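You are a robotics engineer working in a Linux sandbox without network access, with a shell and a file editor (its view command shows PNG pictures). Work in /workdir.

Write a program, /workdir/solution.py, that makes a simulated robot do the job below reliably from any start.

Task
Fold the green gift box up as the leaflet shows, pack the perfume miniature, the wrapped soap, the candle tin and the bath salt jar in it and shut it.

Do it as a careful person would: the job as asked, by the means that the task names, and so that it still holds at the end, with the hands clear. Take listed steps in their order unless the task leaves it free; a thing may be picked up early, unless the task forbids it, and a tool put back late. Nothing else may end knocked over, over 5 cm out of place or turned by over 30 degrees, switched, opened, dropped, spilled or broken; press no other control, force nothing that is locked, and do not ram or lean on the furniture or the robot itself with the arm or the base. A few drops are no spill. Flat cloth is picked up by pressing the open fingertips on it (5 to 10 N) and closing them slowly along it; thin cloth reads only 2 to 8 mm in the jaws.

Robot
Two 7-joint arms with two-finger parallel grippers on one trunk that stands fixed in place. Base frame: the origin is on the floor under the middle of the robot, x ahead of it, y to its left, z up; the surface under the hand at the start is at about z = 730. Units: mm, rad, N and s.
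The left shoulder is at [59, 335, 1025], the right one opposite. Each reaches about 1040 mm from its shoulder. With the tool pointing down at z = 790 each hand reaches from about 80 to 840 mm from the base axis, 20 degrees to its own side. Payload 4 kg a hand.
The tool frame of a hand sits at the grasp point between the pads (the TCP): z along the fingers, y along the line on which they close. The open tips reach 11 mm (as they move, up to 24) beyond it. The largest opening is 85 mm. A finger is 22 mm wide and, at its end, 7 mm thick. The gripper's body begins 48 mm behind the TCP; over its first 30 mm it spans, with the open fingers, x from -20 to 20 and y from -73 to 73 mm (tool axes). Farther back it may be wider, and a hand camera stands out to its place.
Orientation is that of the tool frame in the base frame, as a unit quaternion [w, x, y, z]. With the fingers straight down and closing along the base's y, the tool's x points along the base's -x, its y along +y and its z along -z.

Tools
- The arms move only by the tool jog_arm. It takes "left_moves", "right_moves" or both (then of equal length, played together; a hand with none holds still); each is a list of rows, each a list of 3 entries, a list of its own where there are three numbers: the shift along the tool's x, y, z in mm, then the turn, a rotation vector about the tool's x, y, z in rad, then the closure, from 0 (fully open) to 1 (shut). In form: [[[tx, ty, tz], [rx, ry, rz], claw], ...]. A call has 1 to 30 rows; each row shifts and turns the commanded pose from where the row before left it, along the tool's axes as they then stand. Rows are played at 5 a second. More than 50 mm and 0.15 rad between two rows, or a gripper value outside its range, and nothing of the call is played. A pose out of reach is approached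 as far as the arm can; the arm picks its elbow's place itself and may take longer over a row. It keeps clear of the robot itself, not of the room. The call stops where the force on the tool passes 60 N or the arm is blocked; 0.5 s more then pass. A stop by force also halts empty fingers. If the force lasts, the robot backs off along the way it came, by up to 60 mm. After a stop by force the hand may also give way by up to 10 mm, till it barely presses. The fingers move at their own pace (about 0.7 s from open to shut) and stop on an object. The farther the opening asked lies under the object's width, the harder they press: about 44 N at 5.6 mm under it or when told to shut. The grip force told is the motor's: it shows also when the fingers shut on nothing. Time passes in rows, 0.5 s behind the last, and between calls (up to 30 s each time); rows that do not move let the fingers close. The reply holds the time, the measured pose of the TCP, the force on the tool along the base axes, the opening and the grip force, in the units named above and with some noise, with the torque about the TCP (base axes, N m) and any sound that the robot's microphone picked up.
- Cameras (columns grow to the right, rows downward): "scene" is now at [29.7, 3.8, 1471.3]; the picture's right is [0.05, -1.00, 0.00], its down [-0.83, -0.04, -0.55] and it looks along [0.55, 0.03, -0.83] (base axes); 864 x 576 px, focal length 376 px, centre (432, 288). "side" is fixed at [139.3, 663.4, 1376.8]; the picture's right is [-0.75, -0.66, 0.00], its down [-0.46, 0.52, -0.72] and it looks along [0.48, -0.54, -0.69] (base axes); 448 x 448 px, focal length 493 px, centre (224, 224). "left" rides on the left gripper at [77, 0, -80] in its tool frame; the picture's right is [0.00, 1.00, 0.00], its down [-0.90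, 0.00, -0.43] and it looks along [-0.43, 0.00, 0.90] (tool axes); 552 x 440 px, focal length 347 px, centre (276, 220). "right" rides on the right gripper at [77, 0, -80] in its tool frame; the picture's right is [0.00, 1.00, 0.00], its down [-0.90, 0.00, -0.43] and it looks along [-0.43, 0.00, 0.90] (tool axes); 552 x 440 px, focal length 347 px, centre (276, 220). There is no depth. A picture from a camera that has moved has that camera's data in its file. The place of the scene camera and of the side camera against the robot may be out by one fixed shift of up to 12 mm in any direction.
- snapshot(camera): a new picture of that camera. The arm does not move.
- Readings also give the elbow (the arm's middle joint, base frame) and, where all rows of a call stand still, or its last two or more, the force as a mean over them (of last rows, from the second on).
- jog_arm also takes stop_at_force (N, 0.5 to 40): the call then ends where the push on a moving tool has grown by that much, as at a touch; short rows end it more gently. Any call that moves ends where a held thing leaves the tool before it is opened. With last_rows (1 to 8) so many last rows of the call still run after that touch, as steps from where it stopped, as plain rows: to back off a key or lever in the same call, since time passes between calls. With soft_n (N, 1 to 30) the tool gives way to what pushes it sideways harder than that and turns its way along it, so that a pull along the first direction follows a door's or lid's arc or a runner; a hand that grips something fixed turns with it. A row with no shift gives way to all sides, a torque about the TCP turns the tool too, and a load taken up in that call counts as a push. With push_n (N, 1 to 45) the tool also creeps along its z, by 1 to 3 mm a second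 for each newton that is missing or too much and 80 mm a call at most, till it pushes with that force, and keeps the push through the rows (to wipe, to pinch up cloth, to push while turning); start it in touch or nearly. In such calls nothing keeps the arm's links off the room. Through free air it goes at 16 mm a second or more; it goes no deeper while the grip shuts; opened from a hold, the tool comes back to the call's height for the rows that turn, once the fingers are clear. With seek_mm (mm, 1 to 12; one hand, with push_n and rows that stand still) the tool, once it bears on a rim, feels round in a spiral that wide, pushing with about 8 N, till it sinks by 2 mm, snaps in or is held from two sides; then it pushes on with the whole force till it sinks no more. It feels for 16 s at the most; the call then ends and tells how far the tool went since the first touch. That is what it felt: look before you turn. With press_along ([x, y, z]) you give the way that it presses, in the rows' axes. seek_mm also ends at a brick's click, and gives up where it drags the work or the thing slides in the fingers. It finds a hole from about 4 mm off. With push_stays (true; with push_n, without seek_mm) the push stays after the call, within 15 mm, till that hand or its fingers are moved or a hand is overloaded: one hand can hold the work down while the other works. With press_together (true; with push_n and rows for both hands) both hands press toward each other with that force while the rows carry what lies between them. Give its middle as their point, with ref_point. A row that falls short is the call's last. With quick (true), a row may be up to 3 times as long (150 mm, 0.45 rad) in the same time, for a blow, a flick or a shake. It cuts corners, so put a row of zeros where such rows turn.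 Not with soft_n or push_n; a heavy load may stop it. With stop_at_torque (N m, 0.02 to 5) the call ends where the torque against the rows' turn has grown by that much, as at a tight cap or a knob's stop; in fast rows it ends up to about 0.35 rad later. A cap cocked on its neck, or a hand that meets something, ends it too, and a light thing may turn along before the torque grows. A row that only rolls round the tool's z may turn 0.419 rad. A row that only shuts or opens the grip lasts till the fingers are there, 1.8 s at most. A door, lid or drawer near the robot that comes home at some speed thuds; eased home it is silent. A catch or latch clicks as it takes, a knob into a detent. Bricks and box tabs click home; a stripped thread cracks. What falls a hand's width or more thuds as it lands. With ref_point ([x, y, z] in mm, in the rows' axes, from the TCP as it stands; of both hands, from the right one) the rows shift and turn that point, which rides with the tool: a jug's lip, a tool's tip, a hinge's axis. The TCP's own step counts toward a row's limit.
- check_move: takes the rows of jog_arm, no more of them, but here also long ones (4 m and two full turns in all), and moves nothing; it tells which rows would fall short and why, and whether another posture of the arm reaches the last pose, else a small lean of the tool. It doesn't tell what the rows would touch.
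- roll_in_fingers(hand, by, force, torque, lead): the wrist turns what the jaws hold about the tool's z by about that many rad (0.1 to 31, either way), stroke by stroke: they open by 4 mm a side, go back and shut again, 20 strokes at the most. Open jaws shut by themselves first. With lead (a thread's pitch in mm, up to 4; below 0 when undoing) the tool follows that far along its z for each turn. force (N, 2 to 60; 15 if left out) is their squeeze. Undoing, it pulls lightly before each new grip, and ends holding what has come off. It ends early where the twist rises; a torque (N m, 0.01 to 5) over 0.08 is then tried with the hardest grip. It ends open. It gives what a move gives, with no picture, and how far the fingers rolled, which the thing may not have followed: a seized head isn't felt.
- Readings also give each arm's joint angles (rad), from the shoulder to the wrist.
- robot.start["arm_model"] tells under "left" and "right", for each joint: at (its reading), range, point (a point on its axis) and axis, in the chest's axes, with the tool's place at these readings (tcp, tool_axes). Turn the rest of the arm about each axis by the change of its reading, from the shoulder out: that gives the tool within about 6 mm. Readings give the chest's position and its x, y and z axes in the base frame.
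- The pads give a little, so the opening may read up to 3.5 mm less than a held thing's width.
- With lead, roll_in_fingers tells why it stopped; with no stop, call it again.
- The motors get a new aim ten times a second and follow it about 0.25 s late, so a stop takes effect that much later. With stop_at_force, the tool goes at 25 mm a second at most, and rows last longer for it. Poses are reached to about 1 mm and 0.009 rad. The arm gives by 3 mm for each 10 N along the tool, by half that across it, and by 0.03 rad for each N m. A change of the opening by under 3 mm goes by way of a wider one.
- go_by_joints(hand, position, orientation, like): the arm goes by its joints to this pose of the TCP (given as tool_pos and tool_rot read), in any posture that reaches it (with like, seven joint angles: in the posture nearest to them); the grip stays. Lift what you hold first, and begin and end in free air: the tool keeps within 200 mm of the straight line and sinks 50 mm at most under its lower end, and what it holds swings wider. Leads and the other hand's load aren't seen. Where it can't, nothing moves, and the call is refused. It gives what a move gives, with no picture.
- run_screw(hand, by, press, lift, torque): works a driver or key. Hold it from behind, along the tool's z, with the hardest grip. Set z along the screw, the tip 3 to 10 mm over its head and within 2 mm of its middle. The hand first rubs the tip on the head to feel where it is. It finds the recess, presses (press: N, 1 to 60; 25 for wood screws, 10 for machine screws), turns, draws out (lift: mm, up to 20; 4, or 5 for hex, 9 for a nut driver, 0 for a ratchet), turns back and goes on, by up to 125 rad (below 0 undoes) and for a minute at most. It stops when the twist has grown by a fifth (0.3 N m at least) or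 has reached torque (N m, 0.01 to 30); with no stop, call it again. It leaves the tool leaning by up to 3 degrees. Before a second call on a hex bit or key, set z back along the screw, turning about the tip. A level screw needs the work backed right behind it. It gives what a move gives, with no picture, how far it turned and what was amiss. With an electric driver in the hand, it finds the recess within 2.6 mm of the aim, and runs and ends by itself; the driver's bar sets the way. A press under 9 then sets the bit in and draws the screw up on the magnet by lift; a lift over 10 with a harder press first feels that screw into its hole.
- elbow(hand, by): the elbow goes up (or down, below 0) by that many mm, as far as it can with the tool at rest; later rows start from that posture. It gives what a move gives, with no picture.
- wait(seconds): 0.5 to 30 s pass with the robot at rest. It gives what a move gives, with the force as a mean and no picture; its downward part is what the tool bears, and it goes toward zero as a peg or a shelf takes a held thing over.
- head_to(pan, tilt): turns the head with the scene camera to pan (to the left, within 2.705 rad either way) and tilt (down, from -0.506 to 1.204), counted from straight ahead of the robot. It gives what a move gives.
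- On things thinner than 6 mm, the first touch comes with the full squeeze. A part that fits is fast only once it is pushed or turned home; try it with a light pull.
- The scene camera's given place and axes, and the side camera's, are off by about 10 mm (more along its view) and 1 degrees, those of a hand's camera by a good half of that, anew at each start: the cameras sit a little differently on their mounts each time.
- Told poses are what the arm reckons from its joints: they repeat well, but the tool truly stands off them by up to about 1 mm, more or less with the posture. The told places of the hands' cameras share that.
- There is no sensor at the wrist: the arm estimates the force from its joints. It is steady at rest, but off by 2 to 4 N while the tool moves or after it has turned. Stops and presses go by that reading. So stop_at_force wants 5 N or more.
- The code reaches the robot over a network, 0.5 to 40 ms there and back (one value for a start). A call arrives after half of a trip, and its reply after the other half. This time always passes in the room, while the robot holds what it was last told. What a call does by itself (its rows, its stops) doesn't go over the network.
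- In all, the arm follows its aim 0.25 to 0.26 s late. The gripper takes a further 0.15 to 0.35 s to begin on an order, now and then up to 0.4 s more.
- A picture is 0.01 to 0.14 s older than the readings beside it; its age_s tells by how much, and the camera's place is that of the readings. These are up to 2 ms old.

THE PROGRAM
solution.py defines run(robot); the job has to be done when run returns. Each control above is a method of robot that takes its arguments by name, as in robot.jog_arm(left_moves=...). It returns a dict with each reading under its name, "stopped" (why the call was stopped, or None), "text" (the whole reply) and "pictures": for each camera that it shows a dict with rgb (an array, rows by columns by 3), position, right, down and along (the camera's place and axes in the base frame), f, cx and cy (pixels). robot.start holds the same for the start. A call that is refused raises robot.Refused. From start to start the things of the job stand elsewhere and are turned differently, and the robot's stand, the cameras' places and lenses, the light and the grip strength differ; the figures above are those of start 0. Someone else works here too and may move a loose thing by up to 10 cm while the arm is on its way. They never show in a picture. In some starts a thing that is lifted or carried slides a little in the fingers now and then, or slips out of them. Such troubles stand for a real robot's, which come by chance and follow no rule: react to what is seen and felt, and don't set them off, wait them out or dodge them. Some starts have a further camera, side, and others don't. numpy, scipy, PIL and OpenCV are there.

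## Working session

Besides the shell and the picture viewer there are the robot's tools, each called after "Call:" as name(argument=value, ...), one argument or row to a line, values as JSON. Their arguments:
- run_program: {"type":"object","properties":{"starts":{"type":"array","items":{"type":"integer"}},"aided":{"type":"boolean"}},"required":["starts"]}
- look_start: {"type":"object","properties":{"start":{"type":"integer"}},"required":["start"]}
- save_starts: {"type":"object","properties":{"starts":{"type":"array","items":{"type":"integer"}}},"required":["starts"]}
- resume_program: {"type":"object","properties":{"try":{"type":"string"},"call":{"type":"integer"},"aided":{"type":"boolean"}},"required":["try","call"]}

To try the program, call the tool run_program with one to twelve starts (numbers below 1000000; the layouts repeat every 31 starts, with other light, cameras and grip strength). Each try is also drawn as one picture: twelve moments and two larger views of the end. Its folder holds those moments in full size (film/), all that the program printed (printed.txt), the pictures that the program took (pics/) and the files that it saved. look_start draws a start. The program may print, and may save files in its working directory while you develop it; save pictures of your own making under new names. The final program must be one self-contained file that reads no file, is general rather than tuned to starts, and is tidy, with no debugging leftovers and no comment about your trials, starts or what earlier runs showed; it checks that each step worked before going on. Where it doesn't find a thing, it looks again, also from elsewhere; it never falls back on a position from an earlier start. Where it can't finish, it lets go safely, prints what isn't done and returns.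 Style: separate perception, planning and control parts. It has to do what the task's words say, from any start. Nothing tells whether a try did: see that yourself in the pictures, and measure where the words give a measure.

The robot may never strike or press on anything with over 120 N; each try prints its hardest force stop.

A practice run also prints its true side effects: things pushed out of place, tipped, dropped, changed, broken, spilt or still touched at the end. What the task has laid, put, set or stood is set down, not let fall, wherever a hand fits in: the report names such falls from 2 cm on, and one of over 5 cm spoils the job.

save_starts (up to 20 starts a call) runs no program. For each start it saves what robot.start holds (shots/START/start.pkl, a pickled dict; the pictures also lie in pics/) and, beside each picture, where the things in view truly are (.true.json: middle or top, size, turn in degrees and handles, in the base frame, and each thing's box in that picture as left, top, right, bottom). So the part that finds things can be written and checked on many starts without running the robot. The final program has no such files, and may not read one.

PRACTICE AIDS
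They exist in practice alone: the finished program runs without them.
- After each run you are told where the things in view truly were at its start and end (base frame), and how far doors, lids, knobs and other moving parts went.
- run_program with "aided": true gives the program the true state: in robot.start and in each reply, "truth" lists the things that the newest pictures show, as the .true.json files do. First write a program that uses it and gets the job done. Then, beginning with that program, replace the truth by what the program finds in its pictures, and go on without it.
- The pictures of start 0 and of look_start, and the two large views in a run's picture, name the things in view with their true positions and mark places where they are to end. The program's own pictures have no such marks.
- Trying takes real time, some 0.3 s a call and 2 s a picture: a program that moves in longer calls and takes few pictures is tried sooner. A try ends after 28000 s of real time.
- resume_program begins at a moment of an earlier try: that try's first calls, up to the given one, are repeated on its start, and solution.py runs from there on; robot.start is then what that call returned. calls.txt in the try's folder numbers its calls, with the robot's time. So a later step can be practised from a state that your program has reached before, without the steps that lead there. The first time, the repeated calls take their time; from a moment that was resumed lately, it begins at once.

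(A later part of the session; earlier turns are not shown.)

```bash
cd /workdir; cat src/p3_plan.py
```

```text
# ======================================================================================
# Planning. A hand's pose is the place of its shut fingertips and its axes.
# ======================================================================================

SHOULDERS = {"left": vec(59, 335, 1025), "right": vec(59, -335, 1025)}
UPPER_ARM, FOREARM = 420.0, 314.0
AWKWARD, IMPOSSIBLE = 1.7, 50.0
SHUT_BALLS = hand_balls() - [0, 0, TIP, 0]
OUTER_BALLS = SHUT_BALLS[[0, 2, 5, 7, 12, 18]]


def hand_axes(camera, toward=0.0, lean=0.0):
    """Axes of a hand with its camera to one bearing and its top leaning toward another."""
    upright = np.stack([heading(camera), -heading(camera + 90.0), -UP], 1)
    return turn(heading(toward + 90.0), lean) @ upright


def split_axes(axes):
    """The reverse of hand_axes: the camera's bearing and the lean as a rotation vector."""
    across = np.cross(-UP, axes[:, 2])
    lean = unit(across) * np.arcsin(min(np.linalg.norm(across), 1.0))
    return bearing(Rotation.from_rotvec(-lean).apply(axes[:, 0].copy())), lean


def balls_at(tips, axes, balls=SHUT_BALLS):
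    return tips[..., None, :] + np.einsum("...ij,bj->...bi", axes, balls[:, :3])


def hands_gap(tips_a, axes_a, tips_b, axes_b):
    apart = balls_at(tips_a, axes_a)[..., None, :] - balls_at(tips_b, axes_b)[..., None, :, :]
    return (np.linalg.norm(apart, axis=-1) - SHUT_BALLS[:, 3:] - SHUT_BALLS[:, 3]).min((-1, -2))


def excess(value, easy, limit):
    """Cost that grows from 0 at `easy` to 1 at `limit` and leaps beyond."""
    part = np.maximum((value - easy) / (limit - easy), 0)
    return part ** 2 + IMPOSSIBLE * (part > 1)


def forearm_at(hand, tips, axes):
    """Three points from the wrist toward the elbow, with the elbow up."""
    wrist = tips - axes[..., 2] * (TIP + WRIST)
    span = wrist - SHOULDERS[hand]
    reach, along = np.linalg.norm(span, axis=-1, keepdims=True), unit(span)
    upper = (UPPER_ARM ** 2 - FOREARM ** 2 + reach ** 2) / (2 * reach)
    rise = np.sqrt(np.maximum(UPPER_ARM ** 2 - upper ** 2, 0))
    back = unit(along * (upper - reach) + unit(UP - along * along[..., 2:]) * rise)
    return np.stack([wrist + back * length for length in (0, 95, 190)], -2)


def posture(hand, forearm, axes):
    """Reach (mm), wrist bend and wrist roll (degrees) of an arm."""
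    forward = unit(forearm[..., 0, :] - forearm[..., 1, :])
    bend = np.degrees(np.arccos(np.clip(np.sum(forward * axes[..., 2], -1), -1, 1)))
    hinge = np.cross(forward, axes[..., 2])
    roll = np.degrees(np.arctan2(np.sum(hinge * axes[..., 0], -1), -np.sum(hinge * axes[..., 1], -1)))
    return np.linalg.norm(forearm[..., 0, :] - SHOULDERS[hand], axis=-1), bend, roll


def crowding(left, right):
    """Cost of two forearms that are near each other or crossed."""
    apart = np.min([np.sum((left[..., i, :] - right[..., j, :]) ** 2, -1) for i in range(3) for j in range(3)], 0)
    between = (left - right)[..., 0, :2]
    aside = [np.sum(between * unit((arm[..., 0, :] - SHOULDERS[hand])[..., 1::-1]) * [-1, 1], -1)
             for hand, arm in zip(HANDS, (left, right))]
    return excess(np.sqrt(apart), 165, 112) + excess(np.maximum(*aside), 70, 10)


@dataclass
class Block:
    """Something to keep clear of: a cuboid on the table whose -y face may lean back."""
    pose: np.ndarray
    size: tuple
    slope: float = 0.0

    def gap(self, points):
        x, y, z = np.moveaxis(to_local(self.pose, points), -1, 0)
        before = (self.slope * z - self.size[1] / 2 - y) / np.hypot(1, self.slope)
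        outside = np.stack([abs(x) - self.size[0] / 2, np.maximum(before, y - self.size[1] / 2), z - self.size[2]])
        return np.linalg.norm(np.maximum(outside, 0), axis=0) + np.minimum(outside.max(0), 0)

    def corners(self):
        return to_base(self.pose, [(x * self.size[0] / 2, y * self.size[1] / 2, 0) for x in (-1, 1) for y in (-1, 1)])


class Room:
    """The things round the box, and the part of the table that is known to be there."""

    BORNE = vec(*[(x, y, 0) for x in (-90, 90) for y in (-72, 225)])

    def __init__(self):
        self.blocks = {"trunk": Block(vec(0, 0, 0), (260, 500, 900))}
        self.table = np.empty((0, 3))

    def add(self, name, block):
        self.blocks[name] = block
        self.note_table(block.corners())

    def note_table(self, points):
        points = np.concatenate([self.table, points])
        self.table = points[ConvexHull(points[:, :2]).vertices]

    def gap(self, points):
        return np.min([block.gap(points) for block in self.blocks.values()], 0)

    def over_edge(self, points):
        return hull_distance(self.table, points)

    def strain(self, hand, tips, axes):
        """Cost of a hand's pose: reach, wrist angles and nearness to things."""
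        reach, bend, roll = posture(hand, forearm_at(hand, tips, axes), axes)
        gap = (self.gap(balls_at(tips, axes, OUTER_BALLS)) - OUTER_BALLS[:, 3]).min(-1)
        return (excess(reach, 620, 720) + excess(reach, 370, 280) + excess(bend, 38, 16) + excess(bend, 95, 112)
                + excess(abs(roll), 120, 158) + excess(gap, 35, 8))


def spread_out(poses, points):
    """Box-frame points (any shape) at each of many box poses."""
    origins, frames = frame(poses)
    return np.einsum("pij,...j->p...i", frames, points) + origins.reshape(-1, *[1] * (points.ndim - 1), 3)


class Role:
    """The ways in which one hand can play its part: for each, its key poses in the box frame and a cost."""

    def __init__(self, ways, costs=None):
        self.tips = np.array([[tip for tip, _ in way] for way in ways], float)
        self.axes = np.array([[axes for _, axes in way] for way in ways])
        self.costs = np.zeros(len(ways)) if costs is None else np.array(costs, float)

    def keep(self, which):
        self.tips, self.axes, self.costs = self.tips[which], self.axes[which], self.costs[which]

    def at(self, room, hand, poses):
        """For each box pose and way: the cost, and the forearm's places."""
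        tips, axes = spread_out(poses, self.tips), np.einsum("pij,nkjl->pnkil", frame(poses)[1], self.axes)
        return room.strain(hand, tips, axes).max(-1) + self.costs, forearm_at(hand, tips, axes)


def working(tips, options):
    """Passing the tips with one attitude. An option is (camera, toward, lean, shift of the tips, cost)."""
    return Role([[(np.add(tip, shift), hand_axes(*attitude)) for tip in tips] for *attitude, shift, _ in options],
                [option[-1] for option in options])


def upright(tips, cameras):
    return working(tips, [(camera, 0, 0, 0, 0) for camera in cameras])


def edge_on(tips, outward, play):
    """Pushing at a card's edge: the hand may turn or lean along the edge, and shift along it."""
    attitudes = [(0, 0, 0), (-30, 0, 0.3), (30, 0, 0.3), (0, -14, 0.4), (0, 14, 0.4)]
    return working(tips, [(outward + side + twist, outward + 90, lean, heading(outward + 90) * shift,
                           cost + abs(shift) / 200) for side in (0, 180) for twist, lean, cost in attitudes
                          for shift in {0, -play, play}])


def holding(spots, angles):
    """Pressing on one of the spots at any lean that clears the standing panels."""
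    leans = [(0, 0), *itertools.product(range(0, 360, 45), (14, 27))]
    options = list(itertools.product(enumerate(spots), range(0, 360, 45), leans))
    role = Role([[((*spot, CARD + lean / 6), hand_axes(camera, toward, lean))]
                 for (_, spot), camera, (toward, lean) in options],
                [0.15 * rank + lean / 150 for (rank, _), _, (_, lean) in options])
    edges = to_local((0, 0, 0), BLANK.edges((0, 0, 0), angles)[::3])
    edges = np.concatenate([edges[edges[:, 2] > 12], [(0, 0, -999)]])
    gap = cKDTree(edges).query(balls_at(role.tips[:, 0], role.axes[:, 0]))[0] - SHUT_BALLS[:, 3]
    role.costs += excess(gap.min(1), 16, 4)
    return role


@dataclass
class Stance:
    """Which hand does what in a step: its key poses in the box frame."""
    cost: float
    worker: str
    keys: dict


class Step:
    """One step of the leaflet: what moves, the hinge angles it should leave, and the hands' parts."""

    def __init__(self, picture, name, motion, where, leaves, goal, worker, helper=None):
        self.name, self.motion, self.where, self.leaves, self.goal = name, motion, where, leaves, goal
        self.picture, self.worker, self.helper = picture, worker, helper
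        if helper:
            gap = hands_gap(worker.tips[:, None], worker.axes[:, None], helper.tips, helper.axes).min(-1)
            aside = np.abs(np.cross(unit(worker.tips[:, 0] - worker.tips[:, -1])[:, None],
                                    worker.tips[:, None, 0] - helper.tips[:, 0])[..., 2])
            pairs = excess(gap, 38, 8) + helper.costs + (motion == "raise_flap") * excess(aside, 0, 60)
            useful = (pairs < 1.3).any(0)
            self.pairs = (pairs - helper.costs)[:, useful]
            helper.keep(useful)

    def choices(self, room, poses):
        """The likeliest choices at each box pose: costs, and for each the hand, its way and the helper's way."""
        costs, choices, rows = [], [], np.arange(len(poses))[:, None]
        for number, hand in enumerate(HANDS):
            cost, arm = self.worker.at(room, hand, poses)
            way = helper_way = np.indices(cost.shape)[1]
            if self.helper:
                helper_cost, helper_arm = self.helper.at(room, other(hand), poses)
                cost = (cost[:, :, None] + helper_cost[:, None] + self.pairs).reshape(len(poses), -1)
                best = np.argpartition(cost, min(80, cost.shape[1] - 1))[:, :80]
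                way, helper_way = np.unravel_index(best, self.pairs.shape)
                arms = {hand: arm[rows, way], other(hand): helper_arm[rows, helper_way]}
                cost = cost[rows, best] + crowding(**arms).max(-1)
            costs.append(cost)
            choices.append(np.stack([np.full_like(way, number), way, helper_way], -1))
        return np.concatenate(costs, 1), np.concatenate(choices, 1)

    def stance(self, room, pose):
        costs, choices = self.choices(room, pose[None])
        hand, way, helper_way = choices[0, np.argmin(costs)]
        keys = {HANDS[hand]: list(zip(self.worker.tips[way], self.worker.axes[way]))}
        if self.helper:
            keys[HANDS[1 - hand]] = list(zip(self.helper.tips[helper_way], self.helper.axes[helper_way]))
        return Stance(costs.min(), HANDS[hand], keys)


def leaflet_steps():
    """The steps in the leaflet's order."""
    steps, angles, sides = [], {}, (("left", -1), ("right", 1))

    def add(picture, name, motion, where, leaves, goal, worker, spots=None):
        angles.update(leaves)
        steps.append(Step(picture, name, motion, where, leaves, goal, worker, spots and holding(spots, angles)))

    def add_flap(picture, name, hinge, outward, length, leaves, goal, spots):
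        tips = [vec(*hinge, 0) + heading(outward) * out + UP * z for out, z in ((length + 22, 1), (-16, 10))]
        add(picture, name, "raise_flap", (hinge, outward, length), leaves, {name: goal},
            edge_on(tips, outward, 30), spots)

    for side, s in sides:
        leaves = {side + " side": 89, side + " front ear": -38, side + " back ear": -38}
        add_flap(2, side + " side", (s * 96.5, 0), 90 - s * 90, 38.5, leaves, (83, 93), [(-s * 5, 0), (-s * 30, 0), (-s * 52, 0)])
    ear_options = [(camera, toward, lean, 0, lean / 40 + camera % 180 / 600) for camera in range(0, 360, 90)
                   for toward, lean in ((0, 0), (0, 12), (90, 12), (180, 12), (270, 12))]
    for (side, sx), (end, sy) in itertools.product(sides, (("back", 1), ("front", -1))):
        name = f"{side} {end} ear"
        tips = [(sx * 140, sy * 70, 10), (sx * 96, sy * 112, 12), (sx * 68, sy * 52, 16)]
        add(3, name, "swing_ear", (sx, sy), {name: 92 if sy > 0 else 80}, {name: (85, 112) if sy > 0 else (70, 100)},
            working(tips, ear_options), [(-sx * 5, -sy * 10), (-sx * 40, -sy * 35)])
    add(4, "front wall", "roll_wall", (), {"front wall": 87, "wall top": 88, "inner wall": 60},
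        {"front wall": (78, 98), "wall top": (70, 100), "inner wall": (40, 110)},
        edge_on([(0, -180, 1), (0, -88, 65), (0, -38, 14)], 270, 0), [(0, 35), (0, 52), (-35, 45), (35, 45)])
    add(5, "tabs", "lock_wall", (), {"front wall": 90, "wall top": 88, "inner wall": 91, "left side": 89,
                                  "right side": 89, "left front ear": 90, "right front ear": 90},
        {"front wall": (85, 96)}, upright([(0, -62, 5), (0, -73, 42)], (0, 180)))
    for side, s in sides:
        add_flap(6, side + " wing", (s * 92, 196), 90 - s * 90, 29.5, {side + " wing": 91}, (86, 104),
                 [(-s * 5, 196), (-s * 30, 196), (-s * 52, 196)])
    add_flap(6, "flap", (0, 257.7), 90, 30, {"flap": 52}, (42, 66), [(0, 165), (0, 145), (0, 125)])
    add(6.5, "goods", "pack", (), {}, {}, upright([(x, y, 10) for x in (-42, 42) for y in (-27, 28)], range(0, 360, 90)))
    back = [((0, 300, 1), 0), ((0, 160, 120), 20), ((0, 118, 8), 20), ((0, 82, 25), 16), ((0, 72, 42), 0)]
    front = [((0, -73, 42), 8)] * 3 + [((0, -87, 8), 28), ((0, -72, 45), 3)]
    twists = (0, -15, 15, -30, 30)
    steps.append(Step(7, "lid", "shut_lid", (), {"back wall": 88, "lid": 93, "flap": 86},
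                      {"back wall": (82, 96), "lid": (84, 102)},
                      Role([[(tip, hand_axes(90, 90, lean)) for tip, lean in back]]),
                      Role([[(tip, hand_axes(270 + twist, 270, lean)) for tip, lean in front] for twist in twists],
                           [abs(twist) / 50 for twist in twists])))
    return steps


def due(steps):
    """The steps that may come next: those of the first one's picture in the leaflet."""
    return [step for step in steps if step.picture == steps[0].picture]


def pose_costs(room, steps, poses):
    """For each box pose, the cost of going on there; steps that need the box moved again count as AWKWARD."""
    total, alive = np.zeros(len(poses)), np.ones(len(poses), bool)
    for number, (_, group) in enumerate(itertools.groupby(steps, lambda step: step.picture)):
        group = list(group)
        costs = np.full((len(group), len(poses)), AWKWARD)
        for first in range(0, alive.sum(), 200):
            chunk = np.flatnonzero(alive)[first:first + 200]
            costs[:, chunk] = [step.choices(room, poses[chunk])[0].min(1) for step in group]
        total += np.minimum(costs, AWKWARD).sum(0) + (number == 0) * costs.min(0)
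        alive &= costs.max(0) < AWKWARD
    return total


def slide_route(room, pose, angles, steps):
    """Where to slide the box for the steps: (gain, hand, its grip on a standing side, box poses on the way)."""
    ticks = [np.arange(-400, 401, 20.0)] * 2 + [np.arange(-210, 211, 10.0)]
    ticks = [t[(t == 0) | ((t + at > low) & (t + at < high))] + at
             for t, at, low, high in zip(ticks, pose, (280, -200, -999), (720, 420, 999))]
    shape = tuple(map(len, ticks))
    poses = np.stack(np.meshgrid(*ticks, indexing="ij"), -1).reshape(-1, 3)
    start = np.argmin(np.abs(poses - pose).sum(1))
    outline = to_local(pose, BLANK.edges(pose, angles)[BLANK.is_cut][::5]) * [1, 1, 0]
    gap = room.gap(spread_out(poses, outline)).min(1)
    hazard = excess(gap, 35, min(8, gap[start] - 1)) + excess(room.over_edge(poses), -60, 0)
    index = np.arange(len(poses)).reshape(shape)
    padded = np.pad(index, 1, constant_values=-1)
    links = []
    for move in itertools.product((0, 1, 2), repeat=3):
        ends = padded[tuple(slice(m, m + n) for m, n in zip(move, shape))]
        links.append(np.stack([index, ends])[:, (ends >= 0) & (ends != index)])
    first, second = np.concatenate(links, 1)
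    lengths = np.linalg.norm((poses[first] - poses[second]) * [1, 1, 3], axis=1)
    routes = []
    for hand, (side, s), camera in itertools.product(HANDS, (("left", -1), ("right", 1)), (90, 270)):
        if 70 < angles.get(side + " side", 0) < 105:
            grip = upright([(s * 96.5, 0, 12)], [camera])
            cost = hazard + grip.at(room, hand, poses)[0][:, 0]
            free = (cost[first] < IMPOSSIBLE) & (cost[second] < IMPOSSIBLE)
            graph = csr_matrix(((lengths * (1 + cost[second]))[free], (first[free], second[free])), (len(poses),) * 2)
            routes.append((hand, grip, *dijkstra(graph, indices=start, return_predecessors=True)))
    if not routes:
        return 0.0, None, None, []
    effort = np.array([route[2] for route in routes]) / 1200
    borne = room.over_edge(spread_out(poses, room.BORNE)).max(1) < 3
    goals = np.flatnonzero((np.isfinite(effort.min(0)) & borne & (gap > 25)) | (index.ravel() == start))
    totals = pose_costs(room, steps, poses[goals]) + effort.min(0)[goals]
    way = [goals[np.argmin(totals)]]
    hand, grip, _, previous = routes[np.argmin(effort[:, way[0]])]
    while way[-1] != start:
        way.append(previous[way[-1]])
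    gain = pose_costs(room, steps, pose[None])[0] - totals.min()
    return gain, hand, (grip.tips[0, 0], grip.axes[0, 0]), poses[way[::-1]]
```

```bash
cd /workdir; cat dev/lib0.py dev/ops.py dev/kin.py
```

```text
import numpy as np, time, json
from scipy.spatial.transform import Rotation as Rot
np.set_printoptions(suppress=True,precision=1,linewidth=200)
def quat2R(q): return Rot.from_quat([q[1],q[2],q[3],q[0]]).as_matrix()
def rx(d): return Rot.from_euler('x',d,degrees=True).as_matrix()
def ry(d): return Rot.from_euler('y',d,degrees=True).as_matrix()
def rz(d): return Rot.from_euler('z',d,degrees=True).as_matrix()
DOWN=np.diag([-1.,1,-1])
class Arms:
    def __init__(s,robot):
        s.r=robot; s.last=robot.start; s.cmd={}; s.claw={}
        for h in('left','right'):
            s.sync(h); s.claw[h]=float(np.clip(1-robot.start[h+'_grip_width']/85.,0,1))
    def meas(s,h): return np.array(s.last[h+'_tool_pos'],float),quat2R(s.last[h+'_tool_rot'])
    def sync(s,h): s.cmd[h]=s.meas(h)
    def force(s,h): return np.array(s.last[h+'_force'])
    def run(s,paths,**kw):
        """paths: hand -> list of (p,R,claw) one a row"""
        n=max(len(v) for v in paths.values())
        for i in range(0,n,30):
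            a={}
            for h,P in paths.items():
                P=P+[P[-1]]*(n-len(P)); p,R=s.cmd[h]; rows=[]
                for q,Q,c in P[i:i+30]:
                    rows.append([(R.T@(q-p)).tolist(),Rot.from_matrix(R.T@Q).as_rotvec().tolist(),float(c)]); p,R=q,Q
                a[h+'_moves']=rows; s.cmd[h]=(p,R); s.claw[h]=c
            s.last=s.r.jog_arm(**a,**kw)
            if s.last['stopped']:
                print('STOPPED',s.last['stopped'][:90])
                for h in paths: s.sync(h)
                return False
            bad=False
            for h in paths:
                p,R=s.meas(h); e=np.linalg.norm(p-s.cmd[h][0]); ea=Rot.from_matrix(R.T@s.cmd[h][1]).magnitude()
                if e>40 or 'out of reach' in s.last['text']:
                    bad=True; print('SHORT',h,e,ea,[l for l in s.last['text'].split('\n') if ': [' not in l and 'grip_' not in l]); s.sync(h)
            if bad: raise Short()
        return True
    def line(s,h,p=None,R=None,c=None,step=45,ast=0.14,n=None,frm=None):
        p0,R0,c0=frm if frm is not None else (*s.cmd[h],s.claw[h])
        p=p0 if p is None else np.array(p,float); R=R0 if R is None else R; c=c0 if c is None else c
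        rv=Rot.from_matrix(R0.T@R).as_rotvec()
        n=n or max(1,int(np.ceil(max(np.linalg.norm(p-p0)/step,np.linalg.norm(rv)/ast))))
        return [(p0+(p-p0)*k/n,R0@Rot.from_rotvec(rv*k/n).as_matrix(),c) for k in range(1,n+1)]
    def go(s,h,p=None,R=None,c=None,step=45,ast=0.14,n=None,**kw):
        return s.run({h:s.line(h,p,R,c,step,ast,n)},**kw)
def truth(A): return {t['name'].replace('green gift box ',''):t for t in A.last['truth']}
def boxpose(A):
    b=truth(A)['green gift box']; return np.array([b['centre'][0],b['centre'][1],730.]),rz(b['yaw'])
ORD=['left side','right side','left front ear','right front ear','left back ear','right back ear','front wall','wall top','inner wall','back wall','lid','left lid wing','right lid wing','lid flap']
SH=["Ls","Rs","Lfe","Rfe","Lbe","Rbe","FW","WT","IW","BW","Lid","Lw","Rw","Fl"]; HIDE=set()
def state(A,tag='',B=None):
    T=truth(A); b=T.get('green gift box')
    s='%-8s t%.0f '%(tag,A.last['clock'])+("box %d,%d,%d %d t%d "%(*b['centre'],b['yaw'],b['tilt']) if b else '')+' '.join(f"{k}={T[n]['now']:.0f}" for k,n in zip(SH,ORD) if n in T and k not in HIDE and abs(T[n]["now"])>0.5)
    for h in('left','right'):
        p,R=A.meas(h); F=A.force(h)
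        if B is not None: p=B[1].T@(p+R[:,2]*24-B[0]); F=B[1].T@F
        s+=" |%s %.1f,%.1f,%.1f F%.0f,%.0f,%.0f"%(h[0],*p,*F)+(" w%.0f"%A.last[h+'_grip_width'] if A.last[h+'_grip_width']>0.5 else '')
    print(s, [l for l in A.last['text'].split('\n') if ': [' not in l and 'grip_' not in l and 'clock' not in l and 'stopped' not in l] or '')
def tool(zdir,ydir):
    z=np.array(zdir,float); z/=np.linalg.norm(z); y=np.array(ydir,float); y-=z*(y@z); y/=np.linalg.norm(y); return np.c_[np.cross(y,z),y,z]
import builtins
_log=open('log.txt','w')
def print(*a,**k): builtins.print(*a,file=_log,flush=True,**k)

def yawed(A,h,p,psi,c=None,psi0=None):
    """path to a vertical pose, turning the way that the wrist allows"""
    p0,R0=A.cmd[h]; a0=np.degrees(np.arctan2(-R0[1,0],-R0[0,0])); a0=(a0-360 if a0>40 else a0) if h=='right' else (a0+360 if a0<-40 else a0)
    n=max(1,int(abs(psi-a0)/60)+1); out=[]; f=(p0,R0,A.claw[h])
    for k in range(1,n+1):
        seg=A.line(h,p0+(np.array(p)-p0)*k/n,rz(a0+(psi-a0)*k/n)@DOWN,c,frm=f); out+=seg; f=seg[-1]
    return out
def R2q(R):
    q=Rot.from_matrix(R).as_quat(); return [q[3],q[0],q[1],q[2]]
def posture(A,h,p,R):
    """go by joints to a pose, elbow up, wrist roll within its range"""
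    sg=1 if h=='left' else -1
    j1=-sg*np.arctan2(p[1]-sg*330,p[0]-60); psi=np.arctan2(-R[1,0],-R[0,0])
    j7=(np.pi-sg*psi-j1+np.pi)%(2*np.pi)-np.pi
    like=[j1+0.0,0.5,-0.0,1.5,0.0,1.1,float(np.clip(j7,-2.9,2.9))]
    A.last=A.r.go_by_joints(hand=h,position=list(map(float,p)),orientation=R2q(R),like=like); A.sync(h)
    print('posture',h,np.round(like,2).tolist(),A.last[h+'_joint angles'],A.last['stopped'],A.last['clock'])
class Short(Exception): pass

def tipgo(A,B,h,t,R=None,**kw):
    R=A.cmd[h][1] if R is None else R
    return A.go(h,B[0]+B[1]@np.array(t,float)-R[:,2]*24,R,**kw)
def press(A,h,N,it=3):
    for _ in range(it):
        F=A.force(h); e=F-[0,0,N]
        if np.linalg.norm(e)<2.5: break
        A.go(h,A.cmd[h][0]+0.5*e,step=4)
def tips(A,B,h,pts,R=None,c=None):
    R=A.cmd[h][1] if R is None else R
    return [(B[0]+B[1]@np.array(t,float)-R[:,2]*24,R,A.claw[h] if c is None else c) for t in pts]
Z=np.array([0,0,1.]); GIVE=0.6
def lean(d,deg):
    """rotation that leans an upright hand's top toward the level direction d"""
    d=np.array([d[0],d[1],0.]); return Rot.from_rotvec(np.cross(Z,d/np.linalg.norm(d))*np.radians(deg)).as_matrix()
def hand(cam,ld=None,deg=0):
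    """upright hand, camera toward the level direction cam"""
    R=rz(np.degrees(np.arctan2(cam[1],cam[0]))+180)@DOWN
    return lean(ld,deg)@R if deg else R
def psi_of(h,R):
    a=Rot.from_matrix(R@DOWN.T).as_quat(); a=np.degrees(2*np.arctan2(a[2],a[3]))
    return (a+15)%360-15 if h=='left' else (a-15)%360-345
def turnpath(A,h,p,R,c=None):
    p0,R0=A.cmd[h]; a0,a1=psi_of(h,R0),psi_of(h,R)
    t0=Rot.from_matrix(R0@(rz(a0)@DOWN).T).as_rotvec(); t1=Rot.from_matrix(R@(rz(a1)@DOWN).T).as_rotvec()
    n=int(max(np.linalg.norm(p-p0)/45,(abs(np.radians(a1-a0))+np.linalg.norm(t1-t0))/0.135))+1
    return [(p0+(p-p0)*s,Rot.from_rotvec(t0+(t1-t0)*s).as_matrix()@rz(a0+(a1-a0)*s)@DOWN,A.claw[h] if c is None else c) for s in np.arange(1,n+1)/n]
def Wd(B,t): return B[0]+B[1]@np.array(t,float)
def up(A,hs,z=110):
    P={}
    for h in hs:
        p,R=A.cmd[h]; t=(p+R[:,2]*24)[2]-730
        if t<z-1: P[h]=A.line(h,p+Z*(z-t),step=25)
    if P: A.run(P)
def over(A,B,tg,z=110):
    """tg: hand -> (xy in box frame, R in box frame[, claw])"""
    up(A,tg,z)
    A.run({h:turnpath(A,h,Wd(B,[v[0][0],v[0][1],z])-(B[1]@v[1])[:,2]*24,B[1]@v[1],v[2] if len(v)>2 else 1) for h,v in tg.items()})
def tip(A,B,h):
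    p,R=A.meas(h); return B[1].T@(p+R[:,2]*24-B[0])
def hold(A,B,h,xy,N):
    tipgo(A,B,h,[*xy,16],step=30); tipgo(A,B,h,[*xy,1],step=4); press(A,h,N)
def ev(out,d):
    a=np.radians(d); return out*np.cos(a)+Z*np.sin(a), -out*np.sin(a)+Z*np.cos(a)
def raise_flap(A,B,h,H,out,L,N=16,T=7,top=65):
    H=np.array([*H,0.]); out=np.array([*out,0.]); o=out*10.6
    tipgo(A,B,h,H+o+out*(L+8)+Z*8,step=30); tipgo(A,B,h,H+o+out*(L+8)-Z*0.5,step=3)
    tipgo(A,B,h,H+o+out*(L-GIVE*N)-Z*0.5,step=4); state(A,'in',B)
    pts=[]
    for d in np.linspace(0,top,17)[1:]:
        e,t=ev(out,d); pts.append(H+o+e*(L-GIVE*N*np.interp(d,[0,25,65],[1,.88,.56]))+t*GIVE*T*np.interp(d,[0,14,25,40],[0,.57,.86,1]))
    A.run({h:tips(A,B,h,pts)}); state(A,'arc',B)
    tipgo(A,B,h,H+o+out*(L+5)+Z*(L*0.8),step=10); state(A,'off',B)
def overfold(A,B,h,H,out,L,target,T=7,r=None):
    H=np.array([*H,1.5]); out=np.array([*out,0.]); o=out*10.6; r=r or L*0.72
    def P(d,T=T):
        e,t=ev(out,d); return H+o+e*r-t*1.5+t*GIVE*T
    tipgo(A,B,h,H+o+out*(L+5)+Z*5,step=12)
    # edge against the finger's face, then the finger's corner against the wall
    pts=[H+o+out*(L*np.cos(np.radians(d))-GIVE*T)+Z*(5+(r-5)*(d-25)/65) for d in np.linspace(25,90,9)]
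    pts+=[P(d) for d in np.arange(98,target-3,8)]+[P(target-3)]
    A.run({h:tips(A,B,h,pts)})
    for _ in range(5):
        c=tip(A,boxpose(A),h)-H-o; u,z=c@out,c[2]; a=np.degrees(np.arctan2(z,u)+np.arcsin(1.5/np.hypot(u,z))); state(A,'ov %.0f'%a,B)
        if a>target-1.5: break
        A.go(h,A.cmd[h][0]+B[1]@ev(out,a)[1]*min(6,np.radians(target-a)*r*1.5+0.5),step=3)
    A.run({h:tips(A,B,h,[P(d,0) for d in np.arange(target-10,70,-15)]+[H+o+out*22+Z*r])}); state(A,'rest',B)
def fold_ear(A,B,h,sx,sy,target=150,r=27,z=8):
    H=np.array([96.5*sx,73.3*sy,z]); R=B[1].T@A.cmd[h][1]
    def P(d,F=2):
        a=np.radians(d); e=np.array([-sx*np.sin(a),sy*np.cos(a),0]); n=np.array([sx*np.cos(a),sy*np.sin(a),0])
        C=np.array([R[:,0]*a*i+R[:,1]*b*j for a,b in((11,6.5),(7.5,12.5)) for i in(1,-1) for j in(1,-1)])
        return H+e*r+n*(1.5+(C@n).max()-GIVE*F)+Z*np.interp(d,[20,110],[0,6])
    tipgo(A,B,h,H+[sx*45,-sy*8,0],step=25)
    A.run({h:tips(A,B,h,[P(d) for d in np.linspace(-65,target,19)])}); state(A,'ear',B)
    A.run({h:tips(A,B,h,[P(d,0) for d in np.linspace(target-15,50,6)])}); state(A,'rest',B)
def crease(A,B,h,H,out,r,target=150,T=20,secs=4):
    H=np.array([*H,1.5]); out=np.array([*out,0.]); o=out*10.6
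    def P(d,T):
        e,t=ev(out,d); return H+o+e*r-t*1.5+t*GIVE*T
    A.run({h:tips(A,B,h,[P(d,np.interp(d,[80,135,target],[4,7,T])) for d in np.linspace(80,target,8)])})
    A.last=A.r.wait(seconds=secs); state(A,'held',B)
    A.run({h:tips(A,B,h,[P(d,0) for d in np.linspace(target-10,70,5)]+[H+o+out*20+Z*r])}); state(A,'rest',B)
def lift_chain(A,B,h,x=0,N=9,T=3):
    H=np.array([x,-76.5,0]); out=np.array([0,-1.,0]); o=out*10.6; L=81.5
    tipgo(A,B,h,H+o+out*(L+8)+Z*8,step=30); tipgo(A,B,h,H+o+out*(L+8)-Z*0.5,step=3)
    tipgo(A,B,h,H+o+out*(L-GIVE*N)-Z*0.5,step=4); state(A,'in',B)
    pts=[]
    for d in np.linspace(0,60,19)[1:]:
        e,t=ev(out,d); pts.append(H+o+e*(L-GIVE*N)+t*GIVE*T*np.interp(d,[0,14,25,40],[0,.57,.86,1]))
    A.run({h:tips(A,B,h,pts)}); state(A,'arc',B)
def resync(A,h,dz=45):
    A.go(h,A.cmd[h][0]+Z*dz,step=15); A.last=A.r.wait(seconds=0.5); A.sync(h)
def cmdtip(A,B,h):
    p,R=A.cmd[h]; return B[1].T@(p+R[:,2]*24-B[0])
def raise2(A,B,h,H,out,L,N=16,top=62,lead=7):
    H=np.array([*H,0.]); out=np.array([*out,0.]); o=out*10.6; F=lambda:B[1].T@A.force(h)
    tipgo(A,B,h,H+o+out*(L+8)+Z*8,step=30); tipgo(A,B,h,H+o+out*(L+8)-Z*2,step=4)
    z0=tip(A,B,h)[2]; H[2]=z0; state(A,'table',B)
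    tipgo(A,B,h,H+o+out*(L+6)+Z*1,n=1); F0=F(); d=0.6*N
    for _ in range(4):
        tipgo(A,B,h,H+o+out*(L-d)+Z*0.5,step=4); f=(F()-F0)@out; state(A,'in %.0f'%f,B)
        if f>N-2: break
        d+=min(8,0.75*(N-f))
    Lm=(tip(A,B,h)-H-o)@out; give=Lm-(L-d); print('L',Lm,'give',give)
    pts=[]
    for a in np.linspace(0,top,15)[1:]:
        e,t=ev(out,a); pts.append(H+o+Z*0.5+e*(L-give*np.interp(a,[0,25,65],[1,.88,.5]))+out*(Lm-L)+t*lead*np.interp(a,[0,14,25],[0,.7,1]))
    A.run({h:tips(A,B,h,pts)}); state(A,'arc',B)
    tipgo(A,B,h,H+o+out*(L+5)+Z*(L*0.8),step=10); state(A,'off',B)
def fold(A,w,H,out,L,N,secs,target=150):
    raise2(A,boxpose(A),w,H,out,L,N); B=boxpose(A); T=6
    H3=np.array([*H,1.5]); o3=np.array([*out,0.]); r=L*0.7
    tipgo(A,B,w,H3+o3*(L+15.6)+Z*5,step=12)
    A.run({w:tips(A,B,w,[H3+o3*(10.6+L*np.cos(np.radians(d))-GIVE*T)+Z*(5+(r-5)*(d-25)/65) for d in np.linspace(25,80,8)])}); state(A,'80',B)
    crease(A,B,w,H,out,r,target=target,T=14,secs=secs)
def lidpt(a,th,d):
    """point on the lid's outer face, d from its hinge"""
    a,b=np.radians(a),np.radians(a+th)
    return np.array([0,76.5+38*np.cos(a)+d*np.cos(b)+1.5*np.sin(b),1.5+38*np.sin(a)+d*np.sin(b)-1.5*np.cos(b)])
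def bwang(A):
    T=truth(A); B=boxpose(A)
    if 'back wall' in T: return T['back wall']['now']
    if 'lid' in T:
        p=B[1].T@(np.array(T['lid']['pivot'])-B[0]); return np.degrees(np.arctan2(p[2]-1.3,p[1]-76.5))
    return np.nan
def follow(A,B,h,K,x=0,n=4,snap=()):
    """keys: back wall angle, lid angle, d, dz, lean"""
    K=np.array(K,float)
    for k in range(1,len(K)):
        pts=[]; m=max(n,int(abs(K[k][4]-K[k-1][4])/7)+1)
        for s in np.arange(1,m+1)/m:
            a,th,d,dz,ln=K[k-1]+s*(K[k]-K[k-1]); R=B[1]@hand([0,1],[0,1],ln)
            pts.append((Wd(B,lidpt(a,th,d)+[x,0,dz])-R@[-10.6,0,24],R,1))
        A.run({h:pts}); state(A,'%d/%d/%d a=%.0f'%(*K[k][:3],bwang(A)),B)
        if k in snap: A.r.snapshot(camera='side')
def unhold(A,h,z=60):
    A.go(h,A.meas(h)[0]+Z*2,step=8); up(A,[h],z)
def ear2(A,B,h,sx,sy,start=-65,target=160,r=27,z=10,F=5,secs=4):
    H=np.array([96.5*sx,73.3*sy,z]); R=B[1].T@A.cmd[h][1]
    def P(d,F=2):
        a=np.radians(d); e=np.array([-sx*np.sin(a),sy*np.cos(a),0]); n=np.array([sx*np.cos(a),sy*np.sin(a),0])
        C=np.array([R[:,0]*a*i+R[:,1]*b*j for a,b in((11,6.5),(7.5,12.5)) for i in(1,-1) for j in(1,-1)])
        return H+e*r+n*(1.5+(C@n).max()-GIVE*F)+Z*np.interp(d,[20,110],[0,6])
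    tipgo(A,B,h,P(start,0),step=20)
    A.run({h:tips(A,B,h,[P(d,np.interp(d,[140,target],[2,F])) for d in np.linspace(start,target,int((target-start)/12)+1)])})
    A.last=A.r.wait(seconds=secs); state(A,'ear',B)
    A.run({h:tips(A,B,h,[P(d,0) for d in np.linspace(target-15,70,6)])}); state(A,'rest',B)
def cornerf(A,B,h,pts,tag,x=0):
    R=A.cmd[h][1]; A.run({h:[(Wd(B,[x,q[0],q[1]])-R@[-10.6,0,24],R,1) for q in pts]}); state(A,'%s a=%.0f'%(tag,bwang(A)),B)
def corner(A,B,h,pts,ln,tag,x=0):
    P=[]
    for q in pts:
        R=B[1]@hand([0,1],[0,1],(q[2] if len(q)>2 else ln)+1e-6); P.append((Wd(B,[x,q[0],q[1]])-R@[-10.6,0,24],R,1))
    A.run({h:P}); p,R=A.meas(h); c=B[1].T@(p+R@[-10.6,0,24]-B[0]); state(A,'%s a=%.0f c%.1f,%.1f'%(tag,bwang(A),c[1],c[2]),B)
import numpy as np
from scipy.spatial.transform import Rotation as Rot
class Kin:
    def __init__(s,start,h):
        m=start['arm_model'][h]; s.at=np.array(m['at']); s.rng=np.array(m['range'])
        C=np.array(start['chest axes']).T; c=np.array(start['chest position'])
        s.pt=np.array(m['point'])@C.T+c; s.ax=np.array(m['axis'])@C.T; s.ax/=np.linalg.norm(s.ax,axis=1)[:,None]
        s.tcp=C@np.array(m['tcp'])+c; s.R=C@np.array(m['tool_axes']).T
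    def fk(s,q):
        R=np.eye(3); t=np.zeros(3); P=[];A=[]
        for i in range(7):
            P.append(R@s.pt[i]+t); A.append(R@s.ax[i])
            Q=Rot.from_rotvec(s.ax[i]*(q[i]-s.at[i])).as_matrix()
            t=R@(s.pt[i]-Q@s.pt[i])+t; R=R@Q
        return R@s.tcp+t,R@s.R,np.array(P),np.array(A)
    def ik(s,p,R,q,ref=None,it=100):
        q=np.array(q,float)
        for _ in range(it):
            x,Q,P,A=s.fk(q); e=np.r_[(p-x)/300,Rot.from_matrix(R@Q.T).as_rotvec()]
            J=np.r_[np.cross(A,x-P).T/300,A.T]; Ji=J.T@np.linalg.inv(J@J.T+1e-4*np.eye(6))
            d=Ji@e
            if ref is not None: d+=(np.eye(7)-Ji@J)@(0.2*(ref-q)*np.array([1,1,1,0,0.3,0,0]))
            q+=d*min(1,0.3/np.abs(d).max())
            if np.abs(d).max()<1e-4: break
        return q,np.linalg.norm(e)
```

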